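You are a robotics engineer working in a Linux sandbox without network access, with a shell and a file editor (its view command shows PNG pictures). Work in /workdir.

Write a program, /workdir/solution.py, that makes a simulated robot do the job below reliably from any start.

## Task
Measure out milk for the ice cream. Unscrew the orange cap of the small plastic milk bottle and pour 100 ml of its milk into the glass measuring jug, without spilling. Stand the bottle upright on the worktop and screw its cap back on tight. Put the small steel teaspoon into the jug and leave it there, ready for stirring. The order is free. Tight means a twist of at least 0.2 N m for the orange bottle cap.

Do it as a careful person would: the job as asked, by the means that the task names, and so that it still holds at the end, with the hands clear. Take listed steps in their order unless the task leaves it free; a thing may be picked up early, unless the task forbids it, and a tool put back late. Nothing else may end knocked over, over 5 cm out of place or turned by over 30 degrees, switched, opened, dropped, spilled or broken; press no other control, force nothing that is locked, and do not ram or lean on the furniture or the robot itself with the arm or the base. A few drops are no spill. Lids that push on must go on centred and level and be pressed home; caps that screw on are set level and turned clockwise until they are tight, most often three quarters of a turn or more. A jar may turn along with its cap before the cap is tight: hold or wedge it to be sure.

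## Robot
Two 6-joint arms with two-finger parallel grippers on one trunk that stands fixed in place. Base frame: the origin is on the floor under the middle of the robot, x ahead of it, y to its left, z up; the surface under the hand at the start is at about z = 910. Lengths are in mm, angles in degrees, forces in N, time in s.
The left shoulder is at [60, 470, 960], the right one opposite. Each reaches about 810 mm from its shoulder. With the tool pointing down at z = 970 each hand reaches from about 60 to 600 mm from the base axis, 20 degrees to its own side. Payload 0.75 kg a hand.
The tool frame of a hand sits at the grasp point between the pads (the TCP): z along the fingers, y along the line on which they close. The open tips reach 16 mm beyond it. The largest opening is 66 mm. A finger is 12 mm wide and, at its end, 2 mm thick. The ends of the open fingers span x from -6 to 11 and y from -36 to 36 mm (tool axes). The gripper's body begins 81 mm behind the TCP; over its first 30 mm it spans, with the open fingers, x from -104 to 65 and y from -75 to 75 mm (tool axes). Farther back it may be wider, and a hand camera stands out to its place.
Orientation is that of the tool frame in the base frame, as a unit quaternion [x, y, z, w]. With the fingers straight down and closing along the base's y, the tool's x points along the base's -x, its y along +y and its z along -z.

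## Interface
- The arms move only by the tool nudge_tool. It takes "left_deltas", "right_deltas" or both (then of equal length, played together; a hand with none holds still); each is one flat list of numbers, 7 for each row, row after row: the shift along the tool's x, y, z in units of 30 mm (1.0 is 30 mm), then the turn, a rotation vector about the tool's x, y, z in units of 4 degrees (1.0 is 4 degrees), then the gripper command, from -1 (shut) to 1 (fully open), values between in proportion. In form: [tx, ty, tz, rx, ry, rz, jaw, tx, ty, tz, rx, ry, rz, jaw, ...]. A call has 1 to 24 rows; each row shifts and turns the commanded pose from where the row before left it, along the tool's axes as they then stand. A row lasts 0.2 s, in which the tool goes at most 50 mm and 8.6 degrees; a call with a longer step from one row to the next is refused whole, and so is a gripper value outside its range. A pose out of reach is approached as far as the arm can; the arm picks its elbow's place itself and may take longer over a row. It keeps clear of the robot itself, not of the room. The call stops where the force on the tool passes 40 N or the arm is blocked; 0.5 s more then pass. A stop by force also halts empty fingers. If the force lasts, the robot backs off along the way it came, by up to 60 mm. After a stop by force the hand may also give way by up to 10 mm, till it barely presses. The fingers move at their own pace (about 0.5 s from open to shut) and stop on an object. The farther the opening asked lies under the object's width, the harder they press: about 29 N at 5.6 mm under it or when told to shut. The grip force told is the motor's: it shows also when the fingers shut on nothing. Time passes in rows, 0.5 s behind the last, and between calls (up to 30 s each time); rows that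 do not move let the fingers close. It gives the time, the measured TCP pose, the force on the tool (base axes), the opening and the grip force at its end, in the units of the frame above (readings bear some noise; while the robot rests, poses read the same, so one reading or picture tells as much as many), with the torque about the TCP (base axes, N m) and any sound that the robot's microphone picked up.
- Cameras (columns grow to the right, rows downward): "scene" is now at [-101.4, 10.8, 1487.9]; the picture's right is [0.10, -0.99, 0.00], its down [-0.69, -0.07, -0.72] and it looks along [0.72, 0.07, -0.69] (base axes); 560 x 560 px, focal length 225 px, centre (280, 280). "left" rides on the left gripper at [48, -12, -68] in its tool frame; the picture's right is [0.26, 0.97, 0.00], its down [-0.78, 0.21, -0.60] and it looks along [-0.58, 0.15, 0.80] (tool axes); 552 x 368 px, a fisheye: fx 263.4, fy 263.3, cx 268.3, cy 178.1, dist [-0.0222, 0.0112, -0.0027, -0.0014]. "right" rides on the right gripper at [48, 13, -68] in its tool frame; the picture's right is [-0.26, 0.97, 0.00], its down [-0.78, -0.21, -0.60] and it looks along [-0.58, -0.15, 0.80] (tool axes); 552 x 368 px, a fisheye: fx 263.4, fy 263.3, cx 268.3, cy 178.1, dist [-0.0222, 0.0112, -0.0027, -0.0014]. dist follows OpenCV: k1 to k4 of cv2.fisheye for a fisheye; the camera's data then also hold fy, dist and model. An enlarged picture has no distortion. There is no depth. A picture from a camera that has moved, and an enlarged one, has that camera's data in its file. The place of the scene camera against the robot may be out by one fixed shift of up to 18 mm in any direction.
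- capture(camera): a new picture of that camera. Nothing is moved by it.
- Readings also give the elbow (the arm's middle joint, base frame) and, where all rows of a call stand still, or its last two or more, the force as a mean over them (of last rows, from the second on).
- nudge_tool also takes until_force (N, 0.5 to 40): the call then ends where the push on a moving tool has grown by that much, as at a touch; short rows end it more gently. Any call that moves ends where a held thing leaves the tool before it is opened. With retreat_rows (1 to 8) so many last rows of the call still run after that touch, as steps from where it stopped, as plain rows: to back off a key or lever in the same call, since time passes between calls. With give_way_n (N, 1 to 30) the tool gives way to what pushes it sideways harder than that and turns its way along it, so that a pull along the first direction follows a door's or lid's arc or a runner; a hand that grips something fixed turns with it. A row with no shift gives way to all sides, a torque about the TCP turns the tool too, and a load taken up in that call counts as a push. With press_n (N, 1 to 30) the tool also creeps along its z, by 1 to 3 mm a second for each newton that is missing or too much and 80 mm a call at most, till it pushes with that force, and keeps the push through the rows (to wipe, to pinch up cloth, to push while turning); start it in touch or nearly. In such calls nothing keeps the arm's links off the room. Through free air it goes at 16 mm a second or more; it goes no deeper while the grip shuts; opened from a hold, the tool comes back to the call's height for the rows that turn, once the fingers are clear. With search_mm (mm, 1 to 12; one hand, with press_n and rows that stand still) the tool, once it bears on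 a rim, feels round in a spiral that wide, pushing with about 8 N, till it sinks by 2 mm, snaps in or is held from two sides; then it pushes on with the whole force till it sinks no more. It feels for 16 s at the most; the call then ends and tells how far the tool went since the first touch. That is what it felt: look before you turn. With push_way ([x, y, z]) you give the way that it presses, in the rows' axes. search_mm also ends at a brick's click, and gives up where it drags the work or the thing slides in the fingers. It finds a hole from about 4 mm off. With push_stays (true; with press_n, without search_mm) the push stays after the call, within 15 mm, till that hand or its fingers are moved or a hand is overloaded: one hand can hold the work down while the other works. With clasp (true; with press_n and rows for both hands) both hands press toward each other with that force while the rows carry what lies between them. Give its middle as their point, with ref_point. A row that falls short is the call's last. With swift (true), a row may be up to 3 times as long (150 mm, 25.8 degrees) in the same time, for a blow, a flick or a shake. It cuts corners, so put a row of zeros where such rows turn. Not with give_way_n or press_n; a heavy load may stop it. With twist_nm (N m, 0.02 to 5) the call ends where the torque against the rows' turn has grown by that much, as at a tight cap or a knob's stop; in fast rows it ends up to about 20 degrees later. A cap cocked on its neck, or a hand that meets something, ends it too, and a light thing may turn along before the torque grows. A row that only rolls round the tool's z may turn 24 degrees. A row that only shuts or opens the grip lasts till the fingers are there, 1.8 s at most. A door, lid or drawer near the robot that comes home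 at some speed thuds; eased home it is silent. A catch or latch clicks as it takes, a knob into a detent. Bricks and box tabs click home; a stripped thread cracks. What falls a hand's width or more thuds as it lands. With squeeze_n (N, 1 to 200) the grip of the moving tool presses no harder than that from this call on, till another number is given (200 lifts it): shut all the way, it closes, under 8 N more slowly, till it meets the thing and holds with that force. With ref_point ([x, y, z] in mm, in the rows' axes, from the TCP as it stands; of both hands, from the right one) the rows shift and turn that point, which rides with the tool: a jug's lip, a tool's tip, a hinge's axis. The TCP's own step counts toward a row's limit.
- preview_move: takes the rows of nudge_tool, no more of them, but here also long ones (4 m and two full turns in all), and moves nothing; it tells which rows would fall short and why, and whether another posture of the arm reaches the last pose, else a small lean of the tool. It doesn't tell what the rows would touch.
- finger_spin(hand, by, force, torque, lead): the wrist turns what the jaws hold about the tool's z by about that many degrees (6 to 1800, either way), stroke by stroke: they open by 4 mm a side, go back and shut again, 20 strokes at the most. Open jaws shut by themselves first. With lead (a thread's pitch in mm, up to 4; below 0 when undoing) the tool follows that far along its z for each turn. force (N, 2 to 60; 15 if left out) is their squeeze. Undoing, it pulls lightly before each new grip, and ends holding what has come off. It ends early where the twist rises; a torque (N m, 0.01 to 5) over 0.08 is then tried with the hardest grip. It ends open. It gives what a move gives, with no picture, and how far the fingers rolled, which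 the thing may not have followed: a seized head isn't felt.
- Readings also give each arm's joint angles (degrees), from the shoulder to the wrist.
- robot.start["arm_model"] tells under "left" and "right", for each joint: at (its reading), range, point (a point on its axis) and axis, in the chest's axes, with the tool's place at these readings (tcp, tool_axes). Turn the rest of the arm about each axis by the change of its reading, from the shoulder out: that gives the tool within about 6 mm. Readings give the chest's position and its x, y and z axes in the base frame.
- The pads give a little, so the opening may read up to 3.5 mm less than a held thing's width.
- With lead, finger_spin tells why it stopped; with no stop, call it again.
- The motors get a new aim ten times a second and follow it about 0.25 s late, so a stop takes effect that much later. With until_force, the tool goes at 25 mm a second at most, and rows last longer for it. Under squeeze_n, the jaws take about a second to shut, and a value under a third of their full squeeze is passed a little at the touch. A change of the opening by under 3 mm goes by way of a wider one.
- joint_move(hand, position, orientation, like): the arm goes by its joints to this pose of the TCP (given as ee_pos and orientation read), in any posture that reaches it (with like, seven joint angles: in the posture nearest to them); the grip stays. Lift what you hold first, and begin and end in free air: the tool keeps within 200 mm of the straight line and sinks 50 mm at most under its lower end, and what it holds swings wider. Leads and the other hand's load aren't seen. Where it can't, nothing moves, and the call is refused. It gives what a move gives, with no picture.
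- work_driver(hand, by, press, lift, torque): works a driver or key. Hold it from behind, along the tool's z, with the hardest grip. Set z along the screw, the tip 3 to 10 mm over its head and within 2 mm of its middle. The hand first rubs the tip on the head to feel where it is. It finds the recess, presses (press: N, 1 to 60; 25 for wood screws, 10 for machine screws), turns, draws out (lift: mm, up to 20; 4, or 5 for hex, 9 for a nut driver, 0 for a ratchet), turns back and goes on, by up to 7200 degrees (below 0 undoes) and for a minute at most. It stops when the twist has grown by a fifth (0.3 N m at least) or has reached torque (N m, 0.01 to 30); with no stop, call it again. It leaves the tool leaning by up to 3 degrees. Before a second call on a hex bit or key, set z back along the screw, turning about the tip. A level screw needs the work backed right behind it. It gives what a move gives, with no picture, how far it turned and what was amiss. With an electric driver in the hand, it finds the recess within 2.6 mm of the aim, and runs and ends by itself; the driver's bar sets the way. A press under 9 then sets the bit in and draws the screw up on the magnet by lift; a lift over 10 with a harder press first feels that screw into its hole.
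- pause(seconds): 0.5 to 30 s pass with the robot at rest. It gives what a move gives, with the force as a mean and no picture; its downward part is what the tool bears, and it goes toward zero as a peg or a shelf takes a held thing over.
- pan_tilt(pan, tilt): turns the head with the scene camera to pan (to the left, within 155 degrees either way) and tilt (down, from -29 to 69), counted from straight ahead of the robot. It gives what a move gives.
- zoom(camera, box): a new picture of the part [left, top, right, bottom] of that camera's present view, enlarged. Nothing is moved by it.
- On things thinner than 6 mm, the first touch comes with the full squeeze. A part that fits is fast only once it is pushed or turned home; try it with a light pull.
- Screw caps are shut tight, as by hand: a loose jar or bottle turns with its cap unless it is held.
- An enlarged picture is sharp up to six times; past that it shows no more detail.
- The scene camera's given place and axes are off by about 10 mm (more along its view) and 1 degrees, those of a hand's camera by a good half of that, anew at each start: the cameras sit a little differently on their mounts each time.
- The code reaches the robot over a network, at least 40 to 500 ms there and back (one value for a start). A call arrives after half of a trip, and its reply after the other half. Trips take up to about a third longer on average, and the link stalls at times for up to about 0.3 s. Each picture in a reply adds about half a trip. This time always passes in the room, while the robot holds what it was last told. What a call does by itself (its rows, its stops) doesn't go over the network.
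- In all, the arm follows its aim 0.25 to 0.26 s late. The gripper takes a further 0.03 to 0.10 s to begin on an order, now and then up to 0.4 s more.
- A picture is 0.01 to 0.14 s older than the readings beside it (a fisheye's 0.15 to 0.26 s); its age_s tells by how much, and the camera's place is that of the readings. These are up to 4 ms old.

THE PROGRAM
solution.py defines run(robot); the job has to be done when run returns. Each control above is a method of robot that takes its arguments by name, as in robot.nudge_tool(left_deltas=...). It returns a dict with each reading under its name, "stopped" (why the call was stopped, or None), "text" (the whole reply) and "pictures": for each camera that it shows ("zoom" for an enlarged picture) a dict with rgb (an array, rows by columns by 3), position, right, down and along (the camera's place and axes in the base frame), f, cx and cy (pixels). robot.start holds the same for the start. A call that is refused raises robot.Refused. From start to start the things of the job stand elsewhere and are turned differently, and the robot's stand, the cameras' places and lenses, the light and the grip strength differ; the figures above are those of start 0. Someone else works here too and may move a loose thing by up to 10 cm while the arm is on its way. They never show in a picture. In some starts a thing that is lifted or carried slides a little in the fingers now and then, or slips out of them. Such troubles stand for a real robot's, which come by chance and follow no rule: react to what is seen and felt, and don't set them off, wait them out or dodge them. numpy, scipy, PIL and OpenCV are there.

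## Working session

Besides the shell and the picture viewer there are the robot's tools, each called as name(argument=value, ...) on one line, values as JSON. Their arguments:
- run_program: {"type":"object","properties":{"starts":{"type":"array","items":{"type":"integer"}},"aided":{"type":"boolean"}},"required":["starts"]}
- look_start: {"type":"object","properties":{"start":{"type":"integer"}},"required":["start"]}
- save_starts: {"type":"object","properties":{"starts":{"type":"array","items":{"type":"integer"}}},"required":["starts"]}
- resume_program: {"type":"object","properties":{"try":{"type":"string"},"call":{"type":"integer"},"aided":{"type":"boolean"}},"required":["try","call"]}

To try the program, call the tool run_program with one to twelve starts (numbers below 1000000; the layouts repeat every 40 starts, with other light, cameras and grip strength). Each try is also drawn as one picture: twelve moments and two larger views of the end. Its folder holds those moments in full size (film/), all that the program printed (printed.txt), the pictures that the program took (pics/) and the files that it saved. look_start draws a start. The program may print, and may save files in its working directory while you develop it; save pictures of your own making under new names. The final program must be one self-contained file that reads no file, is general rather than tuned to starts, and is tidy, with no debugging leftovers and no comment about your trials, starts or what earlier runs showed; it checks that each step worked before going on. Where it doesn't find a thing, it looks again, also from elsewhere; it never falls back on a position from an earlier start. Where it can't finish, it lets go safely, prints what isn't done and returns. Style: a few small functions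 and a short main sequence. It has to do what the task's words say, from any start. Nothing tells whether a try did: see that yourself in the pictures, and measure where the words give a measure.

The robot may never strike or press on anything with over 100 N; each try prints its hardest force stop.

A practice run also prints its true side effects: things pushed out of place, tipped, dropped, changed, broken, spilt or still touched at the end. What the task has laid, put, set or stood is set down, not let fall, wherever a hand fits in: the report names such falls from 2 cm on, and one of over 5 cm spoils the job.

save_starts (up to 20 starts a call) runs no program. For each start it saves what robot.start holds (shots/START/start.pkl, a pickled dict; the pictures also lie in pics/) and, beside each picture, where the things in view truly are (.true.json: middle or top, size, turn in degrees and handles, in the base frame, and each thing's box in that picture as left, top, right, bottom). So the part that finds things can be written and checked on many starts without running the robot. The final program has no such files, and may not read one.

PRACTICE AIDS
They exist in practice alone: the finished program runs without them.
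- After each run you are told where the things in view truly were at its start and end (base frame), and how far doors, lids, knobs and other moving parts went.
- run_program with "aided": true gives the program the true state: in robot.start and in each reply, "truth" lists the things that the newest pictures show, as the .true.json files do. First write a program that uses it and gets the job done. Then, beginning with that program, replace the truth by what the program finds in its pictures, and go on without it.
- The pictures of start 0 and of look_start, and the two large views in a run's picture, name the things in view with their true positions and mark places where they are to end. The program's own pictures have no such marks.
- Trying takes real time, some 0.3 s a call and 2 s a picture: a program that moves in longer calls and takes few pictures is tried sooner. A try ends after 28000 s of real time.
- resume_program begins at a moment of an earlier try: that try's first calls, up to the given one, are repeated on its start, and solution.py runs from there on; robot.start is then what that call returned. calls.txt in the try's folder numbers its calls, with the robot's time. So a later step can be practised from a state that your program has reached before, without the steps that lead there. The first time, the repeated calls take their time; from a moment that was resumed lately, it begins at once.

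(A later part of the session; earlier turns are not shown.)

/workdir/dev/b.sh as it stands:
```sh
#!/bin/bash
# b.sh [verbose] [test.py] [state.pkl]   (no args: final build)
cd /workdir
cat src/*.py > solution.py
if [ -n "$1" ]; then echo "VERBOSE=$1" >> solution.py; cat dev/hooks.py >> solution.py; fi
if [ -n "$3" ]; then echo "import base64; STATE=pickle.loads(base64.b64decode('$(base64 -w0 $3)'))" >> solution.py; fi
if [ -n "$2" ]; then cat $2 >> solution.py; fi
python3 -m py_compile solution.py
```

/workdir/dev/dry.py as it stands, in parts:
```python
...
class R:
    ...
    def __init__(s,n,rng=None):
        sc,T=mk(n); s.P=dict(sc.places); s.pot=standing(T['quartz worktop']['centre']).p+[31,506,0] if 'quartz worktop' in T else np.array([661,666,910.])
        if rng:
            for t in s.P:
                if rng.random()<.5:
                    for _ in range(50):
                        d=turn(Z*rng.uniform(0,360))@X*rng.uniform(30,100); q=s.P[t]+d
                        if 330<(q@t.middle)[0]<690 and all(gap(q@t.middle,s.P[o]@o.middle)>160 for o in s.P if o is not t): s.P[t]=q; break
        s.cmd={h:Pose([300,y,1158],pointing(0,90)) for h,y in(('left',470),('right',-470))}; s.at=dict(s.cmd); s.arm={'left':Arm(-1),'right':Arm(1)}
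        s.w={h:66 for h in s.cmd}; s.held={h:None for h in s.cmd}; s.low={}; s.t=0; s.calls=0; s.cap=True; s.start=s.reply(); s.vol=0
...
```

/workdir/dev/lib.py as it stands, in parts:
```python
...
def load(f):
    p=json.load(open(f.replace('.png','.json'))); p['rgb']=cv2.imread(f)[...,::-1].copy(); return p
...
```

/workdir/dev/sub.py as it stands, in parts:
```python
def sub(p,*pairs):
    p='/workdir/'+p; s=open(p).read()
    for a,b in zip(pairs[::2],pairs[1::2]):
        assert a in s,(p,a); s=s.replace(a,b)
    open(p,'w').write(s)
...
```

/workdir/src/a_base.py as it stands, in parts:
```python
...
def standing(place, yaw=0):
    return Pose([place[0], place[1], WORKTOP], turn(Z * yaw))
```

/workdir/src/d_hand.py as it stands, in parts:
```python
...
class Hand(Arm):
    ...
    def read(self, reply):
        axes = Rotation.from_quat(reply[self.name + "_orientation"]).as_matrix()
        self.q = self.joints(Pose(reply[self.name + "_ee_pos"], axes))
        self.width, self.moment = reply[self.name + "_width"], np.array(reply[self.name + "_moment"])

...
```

```bash
cd /workdir && cat dev/hooks.py dev/mock.py dev/lib.py dev/sub.py dev/mont.py
```

```text
# ======== dev hooks ========
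import pickle, traceback
np.set_printoptions(precision=1,suppress=True,linewidth=200)
VERBOSE=globals().get('VERBOSE',0); _S={'t':0,'n':0,'calls':0,'truth':{}}; _out=open('log.txt','w')
def log(*a,v=1):
    print(f"{_S['t']:6.1f}#{_S['calls']}",*a,file=_out,flush=True)
    if v<=VERBOSE: print(f"{_S['t']:5.0f}",*a)
class Spy:
    def __init__(s,r): s._r=r; s.start=r.start; s.Refused=r.Refused; s._note(r.start)
    def _note(s,r):
        if 'time' in r: _S['t']=r['time']; _S['last']=r
        _S['truth'].update({t['name']:t for t in r.get('truth',[])})
    def __getattr__(s,n):
        f=getattr(s._r,n)
        def g(**k):
            _S['calls']+=1; r=f(**k); s._note(r)
            if r.get('stopped'): log('STOPPED',r['stopped'][:110],v=0)
            extra=[l for l in r['text'].split('\n') if l and not l.startswith(('left_','right_','chest','head','time')) and 'allow a turn' not in l and not l.startswith(('stops so far','stopped in'))]
            if extra and n in('nudge_tool','pause'): log('TEXT',extra)
            return r
        return g
def _draw(v,shape,p,name):
    im=cv2.resize(v.rgb,None,fx=2,fy=2,interpolation=cv2.INTER_CUBIC)
    if p is not None:
        for e in shape(p.inv@v.camera.p):
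            for u in v.project(p@e.points)*2: cv2.circle(im,tuple(np.clip(np.nan_to_num(u),-9999,9999).astype(int)),1,(255,0,255),-1)
    cv2.imwrite(f"f{_S['calls']:03d}_{name}.jpg",im[...,::-1])
    pickle.dump((v.camera.p,v.camera.R,None if p is None else (p.p,p.R)),open(f"f{_S['calls']:03d}_{name}.pkl",'wb'))
def _p(p): return 'None' if p is None else f"{p.p} r{rotvec(p.R)}"
def _tr(*names): return ' '.join(f"{n[-6:]}:{t['centre']},{t['yaw']},{t['tilt']}" for n in names for t in [_S['truth'].get(n)] if t)
_TN={'teaspoon':'teaspoon','jug':'glass measuring jug','bottle':'small milk bottle','cap':'orange bottle cap'}
def _wrap(owner,name,after):
    f=getattr(owner,name) if owner else globals().get(name)
    if f is None: return
    def g(*a,**k):
        r=f(*a,**k); after(r,*a,**k); return r
    setattr(owner,name,g) if owner else globals().__setitem__(name,g)
def _find(r,view,thing,near,within):
    log('find',thing.name,round(r[0],2),_p(r[1]),_tr(_TN.get(thing.name,'')),v=2); _draw(view,thing.shape,r[1],thing.name)
_wrap(None,'find',_find)
def _mv(r,h,*a,**k):
    L=_S['last']; log(h.name[0],f"p={h.pose.p} dp={h.pose.p-h.goal.p} dR={rotvec(h.pose.R@h.goal.R.T)} q={h.q.round().astype(int)} F={L[h.name+'_force']} M={L[h.name+'_moment']} w={h.width}",v=3)
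_wrap(Hand,'follow',_mv)
_wrap(Hand,'grip',lambda r,h,j,**k:log(h.name[0],'grip',j,r,v=2))
_wrap(Hand,'learn',lambda r,h,*a,**k:log(h.name[0],'slack',h.slack,h.landmark,v=3))
_wrap(Hand,'touch_down',lambda r,h,p,*a,**k:log(h.name[0],'touch',r,h.pose.p-p.p,v=2))
def mark(name,**state):
    memo={}
    def dump(o):
        if isinstance(o,Spy): return ('robot',)
        if isinstance(o,Thing): return ('thing',o.name)
        if isinstance(o,View): return ('obj','View',{'camera':dump(o.camera),**{k:('raw',getattr(o,k)) for k in('f','centre','lens')},'rgb':('raw',np.zeros(o.rgb.shape[:2]+(0,)))})
        if isinstance(o,(Pose,Hand,Scene,Head)): return ('obj',type(o).__name__,{k:dump(v) for k,v in o.__dict__.items()})
        if isinstance(o,tuple) and hasattr(o,'_fields'): return ('named',type(o).__name__,[dump(k) for k in o])
        if isinstance(o,(list,tuple)): return ('list',[dump(k) for k in o])
        if isinstance(o,dict): return ('dict',[(dump(k),dump(v)) for k,v in o.items()])
        return ('raw',o)
    pickle.dump({k:dump(v) for k,v in state.items()},open(name+'.pkl','wb')); log('MARK',name,_S['calls'],v=1)
def restore(robot):
    def ld(o):
        if o[0]=='robot': return robot
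        if o[0]=='thing': return {t.name:t for t in(SPOON,JUG,BOTTLE)}[o[1]]
        if o[0]=='list': return [ld(k) for k in o[1]]
        if o[0]=='named': return globals()[o[1]](*map(ld,o[2]))
        if o[0]=='dict': return {ld(k):ld(v) for k,v in o[1]}
        if o[0]=='obj':
            h=object.__new__(globals()[o[1]]); h.__dict__.update({k:ld(v) for k,v in o[2].items()}); return h
        return o[1]
    return {k:ld(v) for k,v in STATE.items()}
_run=globals().get('run')
def run(robot):
    try: (globals().get('test') or _run)(Spy(robot))
    except Exception: log(traceback.format_exc(),v=9); log(traceback.format_exc()[-300:],v=0)
_wrap(None,'fit',lambda r,view,shape,guess,spread,*a,**k:(log('fit',shape.__name__,round(r[1],2),_p(r[0]),'d',r[0].p-guess.p,v=2),_draw(view,shape,r[0],shape.__name__)) if sys._getframe(2).f_code.co_name not in('find','jug_guesses','find_mount') else 0)
import sys

_wrap(None,'check_seat',lambda r,h:log(h.name[0],'seat',r,h.width,_p(h.seat.inv@SIDE_GRIP.inv) if 0 else (h.seat.inv.p,rotvec(h.seat.inv.R@SIDE_GRIP.R.T)),_tr('small milk bottle'),v=1))
_wrap(None,'check_cap',lambda r,h,v:log(h.name[0],'capseat',h.width,h.seat@(Z*CAP_MIDDLE),_tr('orange bottle cap','small milk bottle'),v=1))
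"""Kinematic dry run of the planning over all layouts (perception = truth)."""
import glob,json,pickle,sys
for _f in sorted(glob.glob('/workdir/src/*.py')): exec(open(_f).read())
np.set_printoptions(precision=0,suppress=True,linewidth=200)
def truth(n):
    T={}
    for f in glob.glob(f'/workdir/shots/{n}/pics/*.true.json'):
        d=json.load(open(f)); d=d if isinstance(d,list) else d.get('things',d)
        T.update({t['name']:t for t in d})
    return T
def true_pose(t):
    n=t['name']; return standing(t['centre'],t['yaw']).moved([24 if 'jug' in n else -70 if 'spoon' in n else 0,0,0])
def mk(n):
    T=truth(n); s=object.__new__(Scene); s.hands=[]
    for name in('left','right'):
        h=object.__new__(Hand); Arm.__init__(h,1 if name=='right' else -1); h.name=name; h.sighting=None; h.slack=np.zeros(6); h.seat=None; s.hands.append(h)
    s.places={SPOON:true_pose(T['teaspoon']),JUG:true_pose(T['glass measuring jug']),BOTTLE:true_pose(T['small milk bottle'])}
    return s,T
if __name__=='__main__':
  for n in range(40):
    s,T=mk(n); J=s.places[JUG]; B=s.places[BOTTLE]
    h,relay=spoon_plan(s); r,g=spoon_grasp(h,s.places[SPOON],s.tubes(h))
    sp=f"{h.name[0]} g{r:3.0f} up{abs(g.R[2,2]):.2f} "+('relay' if relay else f"d{spoon_drop(h,g,J,s.tubes(h))[0]:3.0f} ")
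    P,H=sorted(s.hands,key=lambda h:gap(h.shoulder,J.p)); W=workplace(s,P,H); t=s.tubes(P,False)
    P.seat=SIDE_GRIP.inv; az=pouring_azimuth(P,J,t)
    print(n,'J',J.p[:2],'B',B.p[:2],sp,'| P',P.name[0],'fetch',*[f"{side_grasp(k,B.p,t)[0]:4.0f}" for k in(P,H)],'W',W[:2],*[f"{side_grasp(k,W,t)[0]:3.0f}" for k in(P,H)],f"top{H.room(top_grasp(H,W,0)+Z*20,t):3.0f} az{az:4.0f} r{min(P.room(tipping(P,J,az,k),t) for k in(0,50,90)):4.0f}")
import glob,json,pickle,os,sys
for _f in sorted(glob.glob('/workdir/src/[a-c]_*.py')): exec(open(_f).read())
np.set_printoptions(precision=2,suppress=True,linewidth=200)
def load(f):
    p=json.load(open(f.replace('.png','.json'))); p['rgb']=cv2.imread(f)[...,::-1].copy(); return p
def draw(v,shape,p,size=400,zoom=2):
    im=cv2.resize(v.rgb,None,fx=zoom,fy=zoom,interpolation=cv2.INTER_CUBIC)
    if p is None: return cv2.resize(im,(size,size))
    U=np.concatenate([v.project(p@e.points) for e in shape(p.inv@v.camera.p)])*zoom
    for u in U: cv2.circle(im,tuple(np.clip(u,-9999,9999).astype(int)),1,(255,0,255),-1)
    U=np.clip(U,0,im.shape[1::-1]); c=(U.max(0)+U.min(0))/2; h=int(np.ptp(U,axis=0).max()*1.15)+10
    return cv2.resize(cv2.getRectSubPix(im,(h,h),tuple(map(float,c))),(size,size),interpolation=cv2.INTER_AREA)
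def sheet(ims,cols,name='/tmp/a.png'):
    ims=list(ims)+[ims[0]*0]*(-len(ims)%cols); cv2.imwrite(name,np.vstack([np.hstack(ims[i:i+cols]) for i in range(0,len(ims),cols)])[...,::-1])
def true_pose(t):
    n=t['name']; return standing(t['centre'],t['yaw']).moved([24 if 'jug' in n else -70 if 'spoon' in n else 0,0,0])
NAMES={'teaspoon':SPOON,'glass measuring jug':JUG,'small milk bottle':BOTTLE}
def picfile(run,call):
    calls=[int(l.split()[0]) for l in open(f'{run}/calls.txt') if l.split()[-1] in('capture','zoom')]
    pics=sorted(f for f in glob.glob(f'{run}/pics/*.png') if not os.path.basename(f).startswith('000'))
    return pics[-len(calls):][max(i for i,c in enumerate(calls) if c<=call)] if len(pics)>=len(calls) else None
def overlay(f):
    """fNNN_x.pkl -> (View with the program's camera, fitted pose)"""
    run=os.path.dirname(f); call=int(os.path.basename(f)[1:4]); p,R,q=pickle.load(open(f,'rb'))
    return View(load(picfile(run,call)),Pose(p,R)), q and Pose(*q)
def sub(p,*pairs):
    p='/workdir/'+p; s=open(p).read()
    for a,b in zip(pairs[::2],pairs[1::2]):
        assert a in s,(p,a); s=s.replace(a,b)
    open(p,'w').write(s)
def cut(p,a,b,new):
    p='/workdir/'+p; s=open(p).read(); i=s.index(a); j=s.index(b,i) if b else len(s)
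    open(p,'w').write(s[:i]+new+s[j:])
import sys,glob
from PIL import Image,ImageDraw
# usage: mont.py out cols size files...
out,cols,size=sys.argv[1],int(sys.argv[2]),int(sys.argv[3]); fs=sys.argv[4:]
ims=[Image.open(f).convert('RGB') for f in fs]
ims=[i.resize((size,int(i.height*size/i.width)),Image.LANCZOS) if i.width>=i.height else i.resize((int(i.width*size/i.height),size),Image.LANCZOS) for i in ims]
rows=[ims[i:i+cols] for i in range(0,len(ims),cols)]
im=Image.new('RGB',(size*min(cols,len(ims)),sum(max(i.height for i in r) for r in rows)))
y=0;k=0
for r in rows:
    for j,i in enumerate(r):
        im.paste(i,(j*size,y)); ImageDraw.Draw(im).text((j*size+3,y+3),'/'.join(fs[k].split('/')[-3::2]),fill=(255,0,255)); k+=1
    y+=max(i.height for i in r)
im.save(out); print(im.size)
```

```bash
cd /workdir && python3 - <<'E'
import json,glob
for n in (0,5):
  for f in sorted(glob.glob(f'shots/{n}/pics/*scene*.true.json')):
    d=json.load(open(f)); d=d if isinstance(d,list) else d.get('things',d)
    for t in d: print({k:v for k,v in t.items() if k not in('box',)})
  print()
E
```

```text
{'name': 'small milk bottle', 'centre': [647.0, -234.0, 1000.0], 'size': [63.0, 62.0, 180.0], 'yaw': -5.0, 'tilt': 0, 'foot_top_z': [910.0, 1090.0]}
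{'name': 'glass measuring jug', 'centre': [625.0, 109.0, 968.0], 'size': [200.0, 152.0, 116.0], 'yaw': -84.0, 'tilt': 0, 'foot_top_z': [910.0, 1026.0]}
{'name': 'quartz worktop', 'top': [630.0, -40.0, 910.0], 'size': [1920.0, 760.0], 'yaw': -90.0}
{'name': 'teaspoon', 'centre': [464.0, 175.0, 917.0], 'size': [140.0, 29.0, 14.0], 'yaw': -118.0, 'tilt': 0, 'foot_top_z': [910.0, 924.0], 'handles': [[473.0, 192.0, 917.0]]}
{'name': 'steel pot', 'centre': [661.0, 466.0, 1000.0], 'size': [397.0, 205.0, 144.0], 'yaw': -64.0, 'tilt': 0, 'foot_top_z': [928.0, 1072.0]}
{'name': 'orange bottle cap', 'centre': [647.0, -234.0, 1085.0], 'size': [41.0, 41.0, 18.0], 'yaw': -5.0, 'tilt': 0, 'foot_top_z': [1076.0, 1094.0]}
{'name': 'top left drawer unit drawer', 'centre': [472.0, 622.0, 779.0], 'handles': [[225.0, 622.0, 797.0]], 'moves': 'slides', 'axis': [-1.0, 0.0, 0.0], 'now': 0.0, 'shut_open': [0.0, 475.0]}

{'name': 'small milk bottle', 'centre': [520.0, -85.0, 1000.0], 'size': [63.0, 62.0, 180.0], 'yaw': 115.0, 'tilt': 0, 'foot_top_z': [910.0, 1090.0]}
{'name': 'glass measuring jug', 'centre': [610.0, 139.0, 968.0], 'size': [200.0, 152.0, 116.0], 'yaw': 93.0, 'tilt': 0, 'foot_top_z': [910.0, 1026.0]}
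{'name': 'quartz worktop', 'top': [630.0, 60.0, 910.0], 'size': [1920.0, 760.0], 'yaw': -90.0}
{'name': 'teaspoon', 'centre': [458.0, 82.0, 917.0], 'size': [140.0, 29.0, 14.0], 'yaw': -97.0, 'tilt': 0, 'foot_top_z': [910.0, 924.0], 'handles': [[460.0, 101.0, 917.0]]}
{'name': 'steel pot', 'centre': [661.0, 566.0, 1000.0], 'size': [397.0, 205.0, 144.0], 'yaw': -64.0, 'tilt': 0, 'foot_top_z': [928.0, 1072.0]}
{'name': 'black pot trivet', 'centre': [620.0, 650.0, 919.0], 'size': [180.0, 180.0, 18.0], 'yaw': -90.0, 'tilt': 0, 'foot_top_z': [910.0, 928.0]}
{'name': 'top right drawer unit drawer', 'centre': [472.0, -606.0, 779.0], 'handles': [[225.0, -606.0, 797.0]], 'moves': 'slides', 'axis': [-1.0, 0.0, 0.0], 'now': 0.0, 'shut_open': [0.0, 475.0]}
```

```bash
cd /workdir && python3 - <<'E'
exec(open('dev/sub.py').read())
sub('dev/dry.py',"standing(T['quartz worktop']['centre']).p","standing(T['quartz worktop']['top']).p")
E
time python3 dev/dry.py dev/u2.py "range(40)" 2>&1 | cut -c1-420 | head -60
```

```text
0 127 279 {} 
1 123 267 {'jug': '2@stand_spoon'} 
4 125 269 {'jug': '2@stand_spoon'} 
13 121 261 {'jug': '6@stand_spoon'} 
15 151 312 {'jug': '4@lift_bottle', 'bottle': '6@stand_spoon'} 
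28 120 260 {'bottle': '5@stand_spoon'} 
37 127 280 {'jug': '6@stand_spoon'} 
39 126 275 {'jug': '6@stand_spoon'} 
real	3m1.465s
user	2m57.191s
sys	0m0.243s
```

```bash
cd /workdir && dev/b.sh 0 dev/u2.py && echo ok
```

```text
ok
```

run_program(starts=[0,26,15], aided=true)

```text
start 0: the program ran to its end; ended at 258 s after 188 calls; force stops 3, the hardest at 40 N; side effects: small milk/cap is still touched; picture: runs/031_start0/film.png
truly, at the start (base frame, mm): small milk bottle middle [647.0, -234.0, 1000.0], turned -5.0 degrees; glass measuring jug middle [625.0, 109.0, 968.0], turned -84.0 degrees; quartz worktop top [630.0, -40.0, 910.0], turned -90.0 degrees; teaspoon middle [464.0, 175.0, 917.0], turned -118.0 degrees; steel pot middle [661.0, 466.0, 1000.0], turned -64.0 degrees; orange bottle cap middle [647.0, -234.0, 1085.0], turned -5.0 degrees; top left drawer unit drawer middle [472.0, 622.0, 779.0], slid to 0.0 (shut 0.0, open 475.0)
truly, at the end (base frame, mm): small milk bottle middle [395.0, -176.0, 1000.0], turned 18.0 degrees; glass measuring jug middle [624.0, 109.0, 968.0], turned -85.0 degrees; quartz worktop top [630.0, -40.0, 910.0], turned -90.0 degrees; teaspoon middle [628.0, 79.0, 957.0], turned 118.0 degrees; orange bottle cap middle [288.0, -459.0, 1152.0], turned 131.0 degrees
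truly, parts that move: top left drawer unit drawer slides from 0 (shut) to 475 (open) mm: 0 at the start, 0 to 0 on the way, 0 at the end
Trying again, as the bottle slid in the fingers.
  232 fitting [0.9 0.  5.7] aspoon:[628.0, 79.0, 957.0],118.0,36 ng jug:[624.0, 109.0, 968.0],-85.0,0 bottle:[396.0, -178.0, 1001.0],15.0,1 le cap:[374.0, -185.0, 1128.0],-30.0,1
  246 STOPPED stopped in row 4 (left hand): the force on the tool passed its limit at 40 N (the readings are from after the 
  249 STOPPED stopped in row 2 (left hand): the force on the tool passed its limit at 40 N (the readings are from after the 
  250 STOPPED stopped in row 2 (left hand): the force on the tool passed its limit at 40 N (the readings are from after the 
  258          ~~~~~~~~~~~~~~~~~~~~~~~~~~~~~~~^^^^^^^^^^^^
  File "solution.py", line 1170, in test
    lift_bottle(pourer); h=pourer
    ~~~~~~~~~~~^^^^^^^^
  File "solution.py", line 937, in lift_bottle
    raise Failed("the bottle slid in the fingers")
<run_path>.Failed: the bottle slid in the fingers

start 26: the program ran to its end; ended at 289 s after 182 calls; force stops 3, the hardest at 40 N; side effects: small milk/cap is still touched; picture: runs/031_start26/film.png
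truly, at the start (base frame, mm): small milk bottle middle [414.0, -201.0, 1000.0], turned -76.0 degrees; glass measuring jug middle [580.0, -64.0, 968.0], turned 11.0 degrees; quartz worktop top [630.0, -40.0, 910.0], turned -90.0 degrees; teaspoon middle [377.0, 169.0, 917.0], turned -104.0 degrees; orange bottle cap middle [414.0, -201.0, 1085.0], turned -76.0 degrees; steel pot middle [661.0, 466.0, 1000.0], turned -64.0 degrees; black pot trivet middle [620.0, 550.0, 919.0], turned -90.0 degrees; top left drawer unit drawer middle [472.0, 622.0, 779.0], slid to 0.0 (shut 0.0, open 475.0)
truly, at the end (base frame, mm): small milk bottle middle [396.0, 185.0, 1000.0], turned -46.0 degrees; glass measuring jug middle [580.0, -64.0, 968.0], turned 11.0 degrees; quartz worktop top [630.0, -40.0, 910.0], turned -90.0 degrees; teaspoon middle [609.0, -56.0, 958.0], turned -131.0 degrees; orange bottle cap middle [298.0, 468.0, 1149.0], turned 151.0 degrees; steel pot middle [661.0, 466.0, 1000.0], turned -64.0 degrees; black pot trivet middle [620.0, 550.0, 919.0], turned -90.0 degrees; top left drawer unit drawer middle [472.0, 622.0, 779.0], slid to 0.0 (shut 0.0, open 475.0)
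truly, parts that move: top left drawer unit drawer slides from 0 (shut) to 475 (open) mm: 0 at the start, 0 to 0 on the way, 0 at the end; left base cupboard door turns from 0 (shut) to 108 (open) degrees: 0 at the start, 0 to 0 on the way, 0 at the end
  266 fitting [ 0.3 -0.3  6.2] aspoon:[609.0, -56.0, 958.0],-131.0,37 ng jug:[580.0, -64.0, 968.0],11.0,0 bottle:[396.0, 179.0, 1000.0],-50.0,0 le cap:[385.0, 200.0, 1128.0],-90.0,1
  276 STOPPED stopped in row 4 (right hand): the force on the tool passed its limit at 40 N (the readings are from after the
  279 STOPPED stopped in row 3 (right hand): the force on the tool passed its limit at 40 N (the readings are from after the
  280 STOPPED stopped in row 2 (right hand): the force on the tool passed its limit at 40 N (the readings are from after the
  289          ~~~~~~~~~~~~~~~~~~~~~~~~~~~~~~~^^^^^^^^^^^^
  File "solution.py", line 1170, in test
    lift_bottle(pourer); h=pourer
    ~~~~~~~~~~~^^^^^^^^
  File "solution.py", line 937, in lift_bottle
    raise Failed("the bottle slid in the fingers")
<run_path>.Failed: the bottle slid in the fingers

start 15: the program ran to its end; ended at 290 s after 209 calls; force stops 2, the hardest at 40 N; side effects: small milk/cap is still touched; picture: runs/031_start15/film.png
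truly, at the start (base frame, mm): small milk bottle middle [630.0, -294.0, 1000.0], turned -89.0 degrees; glass measuring jug middle [606.0, -120.0, 968.0], turned -111.0 degrees; quartz worktop top [680.0, -190.0, 910.0], turned -90.0 degrees; teaspoon middle [414.0, 29.0, 917.0], turned -163.0 degrees; orange bottle cap middle [630.0, -294.0, 1085.0], turned -89.0 degrees; kitchen scale tare button middle [574.0, 630.0, 929.0], slid to -0.0 (shut 0.0, open 2.0); steel pot middle [711.0, 316.0, 1000.0], turned -64.0 degrees; top left drawer unit drawer middle [522.0, 472.0, 779.0], slid to 0.0 (shut 0.0, open 475.0); black pot trivet middle [670.0, 400.0, 919.0], turned -90.0 degrees
truly, at the end (base frame, mm): small milk bottle middle [380.0, 159.0, 1000.0], turned -36.0 degrees; glass measuring jug middle [606.0, -120.0, 968.0], turned -111.0 degrees; quartz worktop top [680.0, -190.0, 910.0], turned -90.0 degrees; teaspoon middle [602.0, -139.0, 957.0], turned -132.0 degrees; orange bottle cap middle [291.0, 456.0, 1153.0], turned 152.0 degrees; steel pot middle [711.0, 316.0, 1000.0], turned -64.0 degrees; top left drawer unit drawer middle [522.0, 472.0, 779.0], slid to 0.0 (shut 0.0, open 475.0); black pot trivet middle [670.0, 400.0, 919.0], turned -90.0 degrees
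truly, parts that move: kitchen scale tare button slides from 0 (shut) to 2 (open) mm: -0 at the start, -0 to -0 on the way, -0 at the end; top left drawer unit drawer slides from 0 (shut) to 475 (open) mm: 0 at the start, 0 to 0 on the way, 0 at the end; left base cupboard door turns from 0 (shut) to 108 (open) degrees: 0 at the start, 0 to 0 on the way, 0 at the end; right base cupboard door turns from 0 (shut) to 108 (open) degrees: 0 at the start, 0 to 0 on the way, 0 at the end
   99 STOPPED stopped in row 2 (right hand): the held thing left the tool; the commanded pose is now the measured one
Trying again, as the right hand was stopped on its way.
  268 fitting [ 0.6 -1.7  7.1] aspoon:[602.0, -139.0, 957.0],-132.0,37 ng jug:[606.0, -120.0, 968.0],-111.0,0 bottle:[381.0, 166.0, 1000.0],-49.0,0 le cap:[371.0, 187.0, 1130.0],-89.0,1
  278 STOPPED stopped in row 5 (right hand): the force on the tool passed its limit at 40 N (the readings are from after the
  280 STOPPED stopped in row 1 (right hand): the force on the tool passed its limit at 40 N (the readings are from after the
  290          ~~~~~~~~~~~~~~~~~~~~~~~~~~~~~~~^^^^^^^^^^^^
  File "solution.py", line 1170, in test
    lift_bottle(pourer); h=pourer
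    ~~~~~~~~~~~^^^^^^^^
  File "solution.py", line 937, in lift_bottle
    raise Failed("the bottle slid in the fingers")
<run_path>.Failed: the bottle slid in the fingers
```

```bash
cd /workdir && tail -n 62 runs/031_start0/log.txt | cut -c1-215 | head -48
```

```text
 199.7#152 r p=[ 413.4 -182.4 1137.2] dp=[ 1.  -0.4  0.2] dR=[-0.5 -0.2 -0.3] q=[ 40  27  37   1 119  21] F=[-16.1, -15.3, -15.1] M=[0.27, -0.21, 0.06] w=66.1
 204.7#153 r p=[ 413.7 -180.6 1127.1] dp=[ 1.3  1.4 -4.9] dR=[-0.6 -0.   0.1] q=[ 41  26  41   1 116 160] F=[5.3, 5.5, -1.2] M=[0.12, 0.03, 0.1] w=66.1
 204.7#154 fit cap_shape 0.97 [ 410.6 -189.7  910.7] r[ 0.   0.  -1.1] d [-1.8 -7.7  0.7]
 206.7#155 r p=[ 412.2 -192.2 1116.7] dp=[ 1.6 -2.4 -0. ] dR=[-0.4 -0.2 -0.7] q=[ 40  22  50   1 111 161] F=[18.6, 16.2, 12.6] M=[-0.26, 0.16, 0.02] w=66.1
 206.7#156 fit cap_shape 0.95 [ 410.8 -189.1  912.1] r[ 0.   0.  -1.1] d [0.2 0.6 1.4]
 208.7#157 r p=[ 413.  -192.1 1094.4] dp=[ 2.2 -3.   0.3] dR=[-0.4 -0.2 -0.6] q=[ 39  20  57   2 106 161] F=[18.3, 15.2, 9.4] M=[-0.09, 0.32, -0.03] w=66.1
 209.6#158 r p=[ 410.5 -189.7 1094. ] dp=[-0.4 -0.6 -0.1] dR=[-0.  -0.1 -0.1] q=[ 40  20  57   2 105 160] F=[9.8, 8.1, 2.8] M=[0.01, -0.18, -0.08] w=66.1
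 209.6#159 fit cap_shape 0.76 [ 411.9 -188.6  913.5] r[ 0.   0.  -1.1] d [1.  0.6 1.3]
 211.2#160 r p=[ 409.5 -188.2 1098.3] dp=[-2.3  0.4  2.8] dR=[ 0.4 -0.1  0.2] q=[ 40  20  56   2 106 160] F=[-15.5, -12.6, -12.7] M=[0.16, -0.34, -0.08] w=66.1
 212.1#161 r p=[ 411.8 -188.1 1096. ] dp=[-0.   0.4  0.5] dR=[ 0.1 -0.   0.2] q=[ 40  20  56   2 106 160] F=[-16.7, -12.6, -11.2] M=[0.3, -0.22, 0.07] w=66.1
 212.1#162 fit cap_shape 0.76 [ 411.2 -188.5  913.3] r[ 0.   0.  -1.1] d [-0.6  0.1 -0.2]
 214.1#163 r grip -1 39.2
 214.1#164 fit held_cap_shape 1.0 [ 411.6 -189.   912.4] r[ 0.   0.  -1.1] d [ 0.3 -0.5  0.2]
 214.1#164 r capseat 39.2 [-1.  -0.6  8.6] le cap:[398.0, -176.0, 1085.0],15.0,0 bottle:[398.0, -176.0, 1000.0],15.0,0
 227.3#167 r p=[ 412.8 -189.8 1100.8] dp=[ 0.2 -0.6  0.8] dR=[-0.2  0.1 -0.1] q=[  40   21   54    2  108 -160] F=[-16.4, -12.3, -11.3] M=[0.12, -0.33, -0.07] w=39.2
 228.7#168 r p=[ 413.  -190.5 1109.4] dp=[ 0.2 -0.7  0.5] dR=[-0.   0.1  0. ] q=[  39   21   51    2  110 -160] F=[-16.6, -13.0, -12.7] M=[0.29, -0.17, 0.0] w=39.2
 230.0#169 r p=[ 413.8 -190.1 1126.6] dp=[ 1.  -0.3  0.8] dR=[-0.2  0.1 -0.1] q=[  39   24   44    2  115 -160] F=[-17.5, -14.8, -14.0] M=[0.3, -0.21, 0.04] w=39.2
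 231.2#170 r p=[ 389.  -197.8 1140.5] dp=[-0.2 -0.1  1.6] dR=[-0.1 -0.1 -0.4] q=[  41   18   51    2  114 -158] F=[18.2, 15.1, 12.2] M=[-0.19, 0.31, 0.11] w=38.7
 232.1#171 r p=[ 387.9 -196.6 1139. ] dp=[-1.2  1.   0.1] dR=[0.1 0.2 0.2] q=[  41   18   51    2  114 -159] F=[17.6, 16.0, 13.2] M=[-0.31, 0.18, -0.04] w=38.7
 232.1#172 fit held_cap_shape 0.82 [ 386.4 -197.2  956.7] r[ -0.2   0.2 -41. ] d [ 0.4 -0.4  1.3]
 232.1#172 r capseat 38.7 [-0.7 -0.   7.3] le cap:[374.0, -185.0, 1128.0],-30.0,2 bottle:[396.0, -178.0, 1001.0],15.0,1
 232.1#173 fit neck_shape 0.83 [ 410.9 -190.8  912.8] r[ 0.  0. -0.] d [ 1.  -0.4  2.8]
 232.1#173 fitting [0.9 0.  5.7] aspoon:[628.0, 79.0, 957.0],118.0,36 ng jug:[624.0, 109.0, 968.0],-85.0,0 bottle:[396.0, -178.0, 1001.0],15.0,1 le cap:[374.0, -185.0, 1128.0],-30.0,1
 234.9#174 r p=[ 387.9 -196.  1159.9] dp=[-1.2  1.6 -0.1] dR=[ 0.2 -0.   0.3] q=[  41   21   42    2  120 -159] F=[-15.5, -14.1, -14.8] M=[0.1, -0.27, -0.07] w=38.7
 242.4#176 r p=[ 294.9 -467.7 1163.3] dp=[-5.1  2.3  3.3] dR=[ 0.7 -1.4  0.2] q=[  1 -21  92   3 110   0] F=[10.3, 1.5, 9.7] M=[-0.03, 0.33, 0.04] w=38.7
 242.4#176 MARK m1 176
 243.9#177 l p=[ 400.6 -182.2  977.3] dp=[ -0.7  -1.7 -29.4] dR=[ 2.2  1.1 -0.1] q=[ 70  51  53 -87  30  96] F=[-0.3, -0.7, -11.9] M=[0.06, -0.17, 0.29] w=59.0
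 243.9#178 fit held_bottle_shape 0.81 [ 397.5 -177.9  910.7] r[  1.4   1.4 -40.6] d [ 0.  -0.3 -1.4]
 243.9#178 l seat True 59.0 (array([ 3.1, -0.4, 66.8]), array([-0.1,  0.6,  0. ])) bottle:[396.0, -178.0, 1002.0],15.0,2
 246.3#179 STOPPED stopped in row 4 (left hand): the force on the tool passed its limit at 40 N (the readings are from after the 
 246.3#179 l p=[ 403.3 -183.5  994. ] dp=[0. 0. 0.] dR=[0. 0. 0.] q=[ 70  51  49 -78  31  85] F=[0.8, -3.8, 2.3] M=[0.02, 0.06, 0.36] w=59.0
 246.3#180 fit held_bottle_shape 0.83 [ 400.5 -177.6  927.6] r[  2.7   1.6 -40. ] d [ 0.3 -0.2 -1. ]
 246.3#180 l seat True 59.0 (array([ 3.2, -0.4, 66.7]), array([-0.,  1.,  0.])) bottle:[398.0, -180.0, 1014.0],15.0,3
 248.6#181 STOPPED stopped in row 2 (left hand): the force on the tool passed its limit at 40 N (the readings are from after the 
 248.6#181 l p=[ 396.1 -184.2  983.5] dp=[0. 0. 0.] dR=[0. 0. 0.] q=[ 71  51  51 -83  31  92] F=[-4.3, 7.8, -1.6] M=[0.08, -0.13, 0.22] w=59.0
 250.1#182 STOPPED stopped in row 2 (left hand): the force on the tool passed its limit at 40 N (the readings are from after the 
 250.1#182 l p=[ 400.3 -182.8  986.1] dp=[0. 0. 0.] dR=[0. 0. 0.] q=[ 70  51  52 -89  31  98] F=[-1.2, 3.5, -1.1] M=[0.0, -0.11, -0.16] w=59.0
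 251.0#183 l p=[ 401.7 -181.2  985.7] dp=[-0.2  0.   2. ] dR=[-0.7  0.6  0.5] q=[ 70  51  52 -89  31  99] F=[7.7, -19.0, -5.8] M=[-0.08, 0.13, -0.29] w=59.0
 251.9#184 l p=[ 402.  -180.8  986.2] dp=[0.1 0.5 7.5] dR=[-1.   0.2  0.5] q=[ 70  51  53 -90  31 100] F=[5.5, -17.6, -5.2] M=[-0.03, 0.08, -0.01] w=59.0
 252.8#185 l touch True [0.2 0.9 7.5]
 254.3#186 l grip 1 65.9
 256.4#187 l p=[ 361.7 -150.  1020.7] dp=[-2.5 -0.1 23.7] dR=[-2.  -0.5  0.4] q=[  73   39   69 -100   35  113] F=[7.4, -22.5, -4.7] M=[0.01, 0.21, -0.31] w=65.9
 258.2#188 l p=[ 273.3  -75.9 1027.1] dp=[-0.1 -0.   4.2] dR=[-0.9 -0.3 -0.1] q=[  82   22   97 -106   44  125] F=[4.6, -17.0, -4.7] M=[0.12, 0.07, -0.35] w=65.9
 258.2#188 Traceback (most recent call last):
  File "solution.py", line 1154, in run
    try: (globals().get('test') or _run)(Spy(robot))
         ~~~~~~~~~~~~~~~~~~~~~~~~~~~~~~~^^^^^^^^^^^^
  File "solution.py", line 1170, in test
```

```bash
cd /workdir && grep -n " l \|TEXT\|STOP" runs/031_start0/log.txt | sed -n '/#13[0-9]/,/#17[7-9]/p' | cut -c1-200 | tail -22; grep -A12 "MARK m1" runs/031_start26/log.txt | cut -c1-200;  grep -A8 "MARK m1" runs/031_start15/log.txt | cut -c1-200; sed -n '176,181p' runs/031_start0/calls.txt | cut -c1-300
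```

```text
140: 177.2#131 l p=[ 274.3  -62.4 1017.3] dp=[-3.3 -3.7  4. ] dR=[-0.2 -0.2 -0.3] q=[  81   21  103 -109   44  126] F=[0.5, -2.4, 6.0] M=[0.08, 0.27, -0.24] w=65.7
141: 178.1#132 l p=[ 274.1  -61.7 1015.9] dp=[-3.5 -3.   2.6] dR=[-0.1 -0.3 -0.3] q=[  81   21  103 -109   44  126] F=[1.4, -2.4, 5.6] M=[0.06, 0.29, -0.21] w=65.7
143: 178.1#133 l slack [-0.1  0.3  0.3  0.2 -1.3 -2. ] [ 402.5 -185.5]
144: 179.9#134 l p=[ 274.6  -76.2 1011.3] dp=[-1.2  1.4 -2. ] dR=[ 0.3  0.1 -0.3] q=[  81   22   99 -109   43  127] F=[-3.5, 14.3, 0.9] M=[-0.06, -0.26, 0.24] w=65.7
146: 179.9#135 l slack [-0.1  0.2  0.3  0.3 -1.4 -2. ] [ 401.6 -184.7]
147: 182.1#136 l p=[ 328.1 -120.8  998.9] dp=[0.9 0.5 0.1] dR=[-0.3  0.3  0.2] q=[  76   33   84 -108   38  123] F=[-6.0, 17.6, 2.5] M=[-0.08, -0.25, 0.22] w=65.7
149: 182.1#137 l slack [-0.1 -0.1  0.6  0.5 -1.4 -2.2] [ 401. -182.]
150: 183.8#138 l p=[ 356.4 -142.7  989.7] dp=[ 0.9  0.3 -0.7] dR=[0.1 0.2 0.1] q=[  73   39   75 -106   35  118] F=[-7.2, 16.2, 2.5] M=[-0.06, -0.09, 0.32] w=65.7
151: 184.7#139 l p=[ 356.5 -143.2  987.3] dp=[ 1.  -0.2 -3.1] dR=[ 0.1 -0.1 -0.3] q=[  73   39   75 -107   35  120] F=[0.5, -3.0, 5.5] M=[-0.04, -0.09, 0.3] w=65.7
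152: 185.6#140 l p=[ 357.7 -142.7  987.8] dp=[ 2.3  0.3 -2.6] dR=[0.3 0.2 0.1] q=[  73   39   75 -106   35  118] F=[-1.9, 9.4, -2.4] M=[0.09, 0.18, -0.35] w=65.7
154: 185.6#141 l slack [-0.  -0.3  0.8  0.6 -1.3 -2.3] [ 400.6 -180.3]
155: 187.2#142 l p=[ 370.5 -153.3  984.9] dp=[ 0.5  0.5 -1.4] dR=[-0.1 -0.   0. ] q=[  72   42   70 -105   33  117] F=[-7.7, 18.7, 1.7] M=[-0.03, -0.21, 0.26] w=65.7
156: 188.1#143 l p=[ 371.  -153.8  984.8] dp=[ 1.   0.  -1.5] dR=[-0.2  0.  -0.1] q=[  72   43   70 -105   33  117] F=[-7.0, 17.4, 2.6] M=[-0.04, -0.18, 0.23] w=65.7
157: 189.0#144 l p=[ 370.9 -154.8  986. ] dp=[ 0.8 -1.  -0.3] dR=[ 0.  -0.1 -0.2] q=[  72   43   69 -105   33  116] F=[-1.6, 4.0, -2.8] M=[-0.07, -0.16, 0.29] w=65.7
159: 189.0#145 l slack [-0.  -0.4  1.   0.5 -1.2 -2.2] [ 400.5 -179.2]
160: 190.6#146 l p=[ 376.6 -157.7  984.3] dp=[ 0.8  0.3 -0.4] dR=[-0.1 -0.1 -0.1] q=[  72   44   68 -104   32  115] F=[-7.9, 18.9, 3.1] M=[-0.05, -0.2, 0.26] w=65.7
161: 191.5#147 l p=[ 377.5 -158.2  984. ] dp=[ 1.7 -0.1 -0.6] dR=[ 0.   0.1 -0.1] q=[  71   44   67 -103   32  114] F=[-4.9, 16.0, 1.5] M=[0.01, -0.03, -0.16] w=65.7
162: 192.4#148 l p=[ 375.4 -157.6  981.2] dp=[-0.4  0.4 -3.4] dR=[ 0.4  0.2 -0. ] q=[  72   44   68 -103   32  114] F=[5.7, -13.2, -2.6] M=[0.06, 0.04, -0.35] w=65.7
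163: 194.1#149 l p=[ 400.8 -180.4  976.8] dp=[-0.4 -0.8 -0.8] dR=[-0.2  0.1 -0.3] q=[ 70  51  55 -96  30 105] F=[-8.2, 20.6, 3.1] M=[0.0, -0.15, 0.3] w=65.7
164: 195.6#150 l grip -1 59.0
166: 195.6#151 l seat True 59.0 (array([ 2.6, -0.5, 66.5]), array([-0.2, -0.1,  0. ])) bottle:[397.0, -175.0, 1000.0],15.0,0
193: 243.9#177 l p=[ 400.6 -182.2  977.3] dp=[ -0.7  -1.7 -29.4] dR=[ 2.2  1.1 -0.1] q=[ 70  51  53 -87  30  96] F=[-0.3, -0.7, -11.9] M=[0.06, -0.17, 0.29] w=59.0
 272.5#170 MARK m1 170
 274.1#171 r p=[376.4 209.1 976.2] dp=[ -0.5   0.6 -30.4] dR=[-2.   1.   0.1] q=[ 73  55  47 -91  30  88] F=[1.6, 10.3, -16.2] M=[0.02, -0.18, -0.41] w=58.5
 274.1#172 fit held_bottle_shape 0.9 [373.  205.1 909.5] r[-0.9  0.9 43.4] d [-0.1  0.3  0.2]
 274.1#172 r seat True 58.5 (array([ 3.9, -0. , 66.8]), array([-0.4,  0.9,  0. ])) bottle:[398.0, 179.0, 1001.0],-50.0,2
 276.5#173 STOPPED stopped in row 4 (right hand): the force on the tool passed its limit at 40 N (the readings are from after the
 276.5#173 r p=[379.2 210.  990.4] dp=[0. 0. 0.] dR=[0. 0. 0.] q=[ 73  55  44 -84  32  81] F=[2.2, 5.9, 1.3] M=[0.03, 0.07, -0.06] w=58.5
 276.5#174 fit held_bottle_shape 0.91 [375.7 205.3 923.8] r[-1.5  1.3 42.9] d [ 0.1  0.  -1. ]
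 276.5#174 r seat True 58.5 (array([ 3.9, -0. , 66.8]), array([-0.4,  0.9,  0. ])) bottle:[399.0, 180.0, 1010.0],-50.0,2
 278.8#175 STOPPED stopped in row 3 (right hand): the force on the tool passed its limit at 40 N (the readings are from after the
 278.8#175 r p=[375.9 209.4 983.6] dp=[0. 0. 0.] dR=[0. 0. 0.] q=[ 73  55  45 -86  32  84] F=[0.2, 5.1, -2.3] M=[-0.04, -0.17, -0.25] w=58.5
 280.3#176 STOPPED stopped in row 2 (right hand): the force on the tool passed its limit at 40 N (the readings are from after the
 280.3#176 r p=[375.5 209.7 981.7] dp=[0. 0. 0.] dR=[0. 0. 0.] q=[ 73  55  46 -89  31  88] F=[-4.5, -16.2, -1.0] M=[-0.01, -0.18, 0.05] w=58.5
 281.4#177 r p=[376.1 210.7 985.7] dp=[-1.4  1.3  1.9] dR=[0.6 0.5 0.2] q=[ 73  55  46 -92  31  90] F=[-7.4, -22.3, 0.8] M=[0.04, 0.1, 0.04] w=58.5
 273.9#194 MARK m1 194
 275.3#195 r p=[400.8 158.5 986.4] dp=[ -0.8   0.9 -19.4] dR=[-1.4  0.7  0.1] q=[ 69  45  64 -93  29 102] F=[0.3, 1.0, -13.0] M=[-0.04, -0.22, -0.24] w=58.7
 275.3#196 fit held_bottle_shape 0.74 [397.4 155.  920.2] r[-0.9  1.2 39.8] d [0.2 0.2 0. ]
 275.3#196 r seat True 58.7 (array([ 3.3,  0. , 66.3]), array([ 0. ,  0.3, -0. ])) bottle:[380.0, 165.0, 1013.0],-49.0,1
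 277.6#197 STOPPED stopped in row 5 (right hand): the force on the tool passed its limit at 40 N (the readings are from after the
 277.6#197 r p=[ 403.2  162.  1006.7] dp=[0. 0. 0.] dR=[0. 0. 0.] q=[ 69  44  59 -80  30  88] F=[2.7, 5.9, 1.8] M=[-0.02, 0.03, -0.36] w=58.7
 277.6#198 fit held_bottle_shape 0.7 [398.9 156.4 940.7] r[-2.4  2.5 39.5] d [-0.1  0.1  0. ]
 277.6#198 r seat True 58.7 (array([ 3.3, -0. , 66.3]), array([-0. ,  0.3, -0. ])) bottle:[383.0, 169.0, 1031.0],-49.0,3
 279.6#199 STOPPED stopped in row 1 (right hand): the force on the tool passed its limit at 40 N (the readings are from after the
176 242.4 s nudge_tool
177 243.9 s nudge_tool
178 244.4 s capture
179 246.3 s nudge_tool
180 246.8 s capture
181 248.6 s nudge_tool
```

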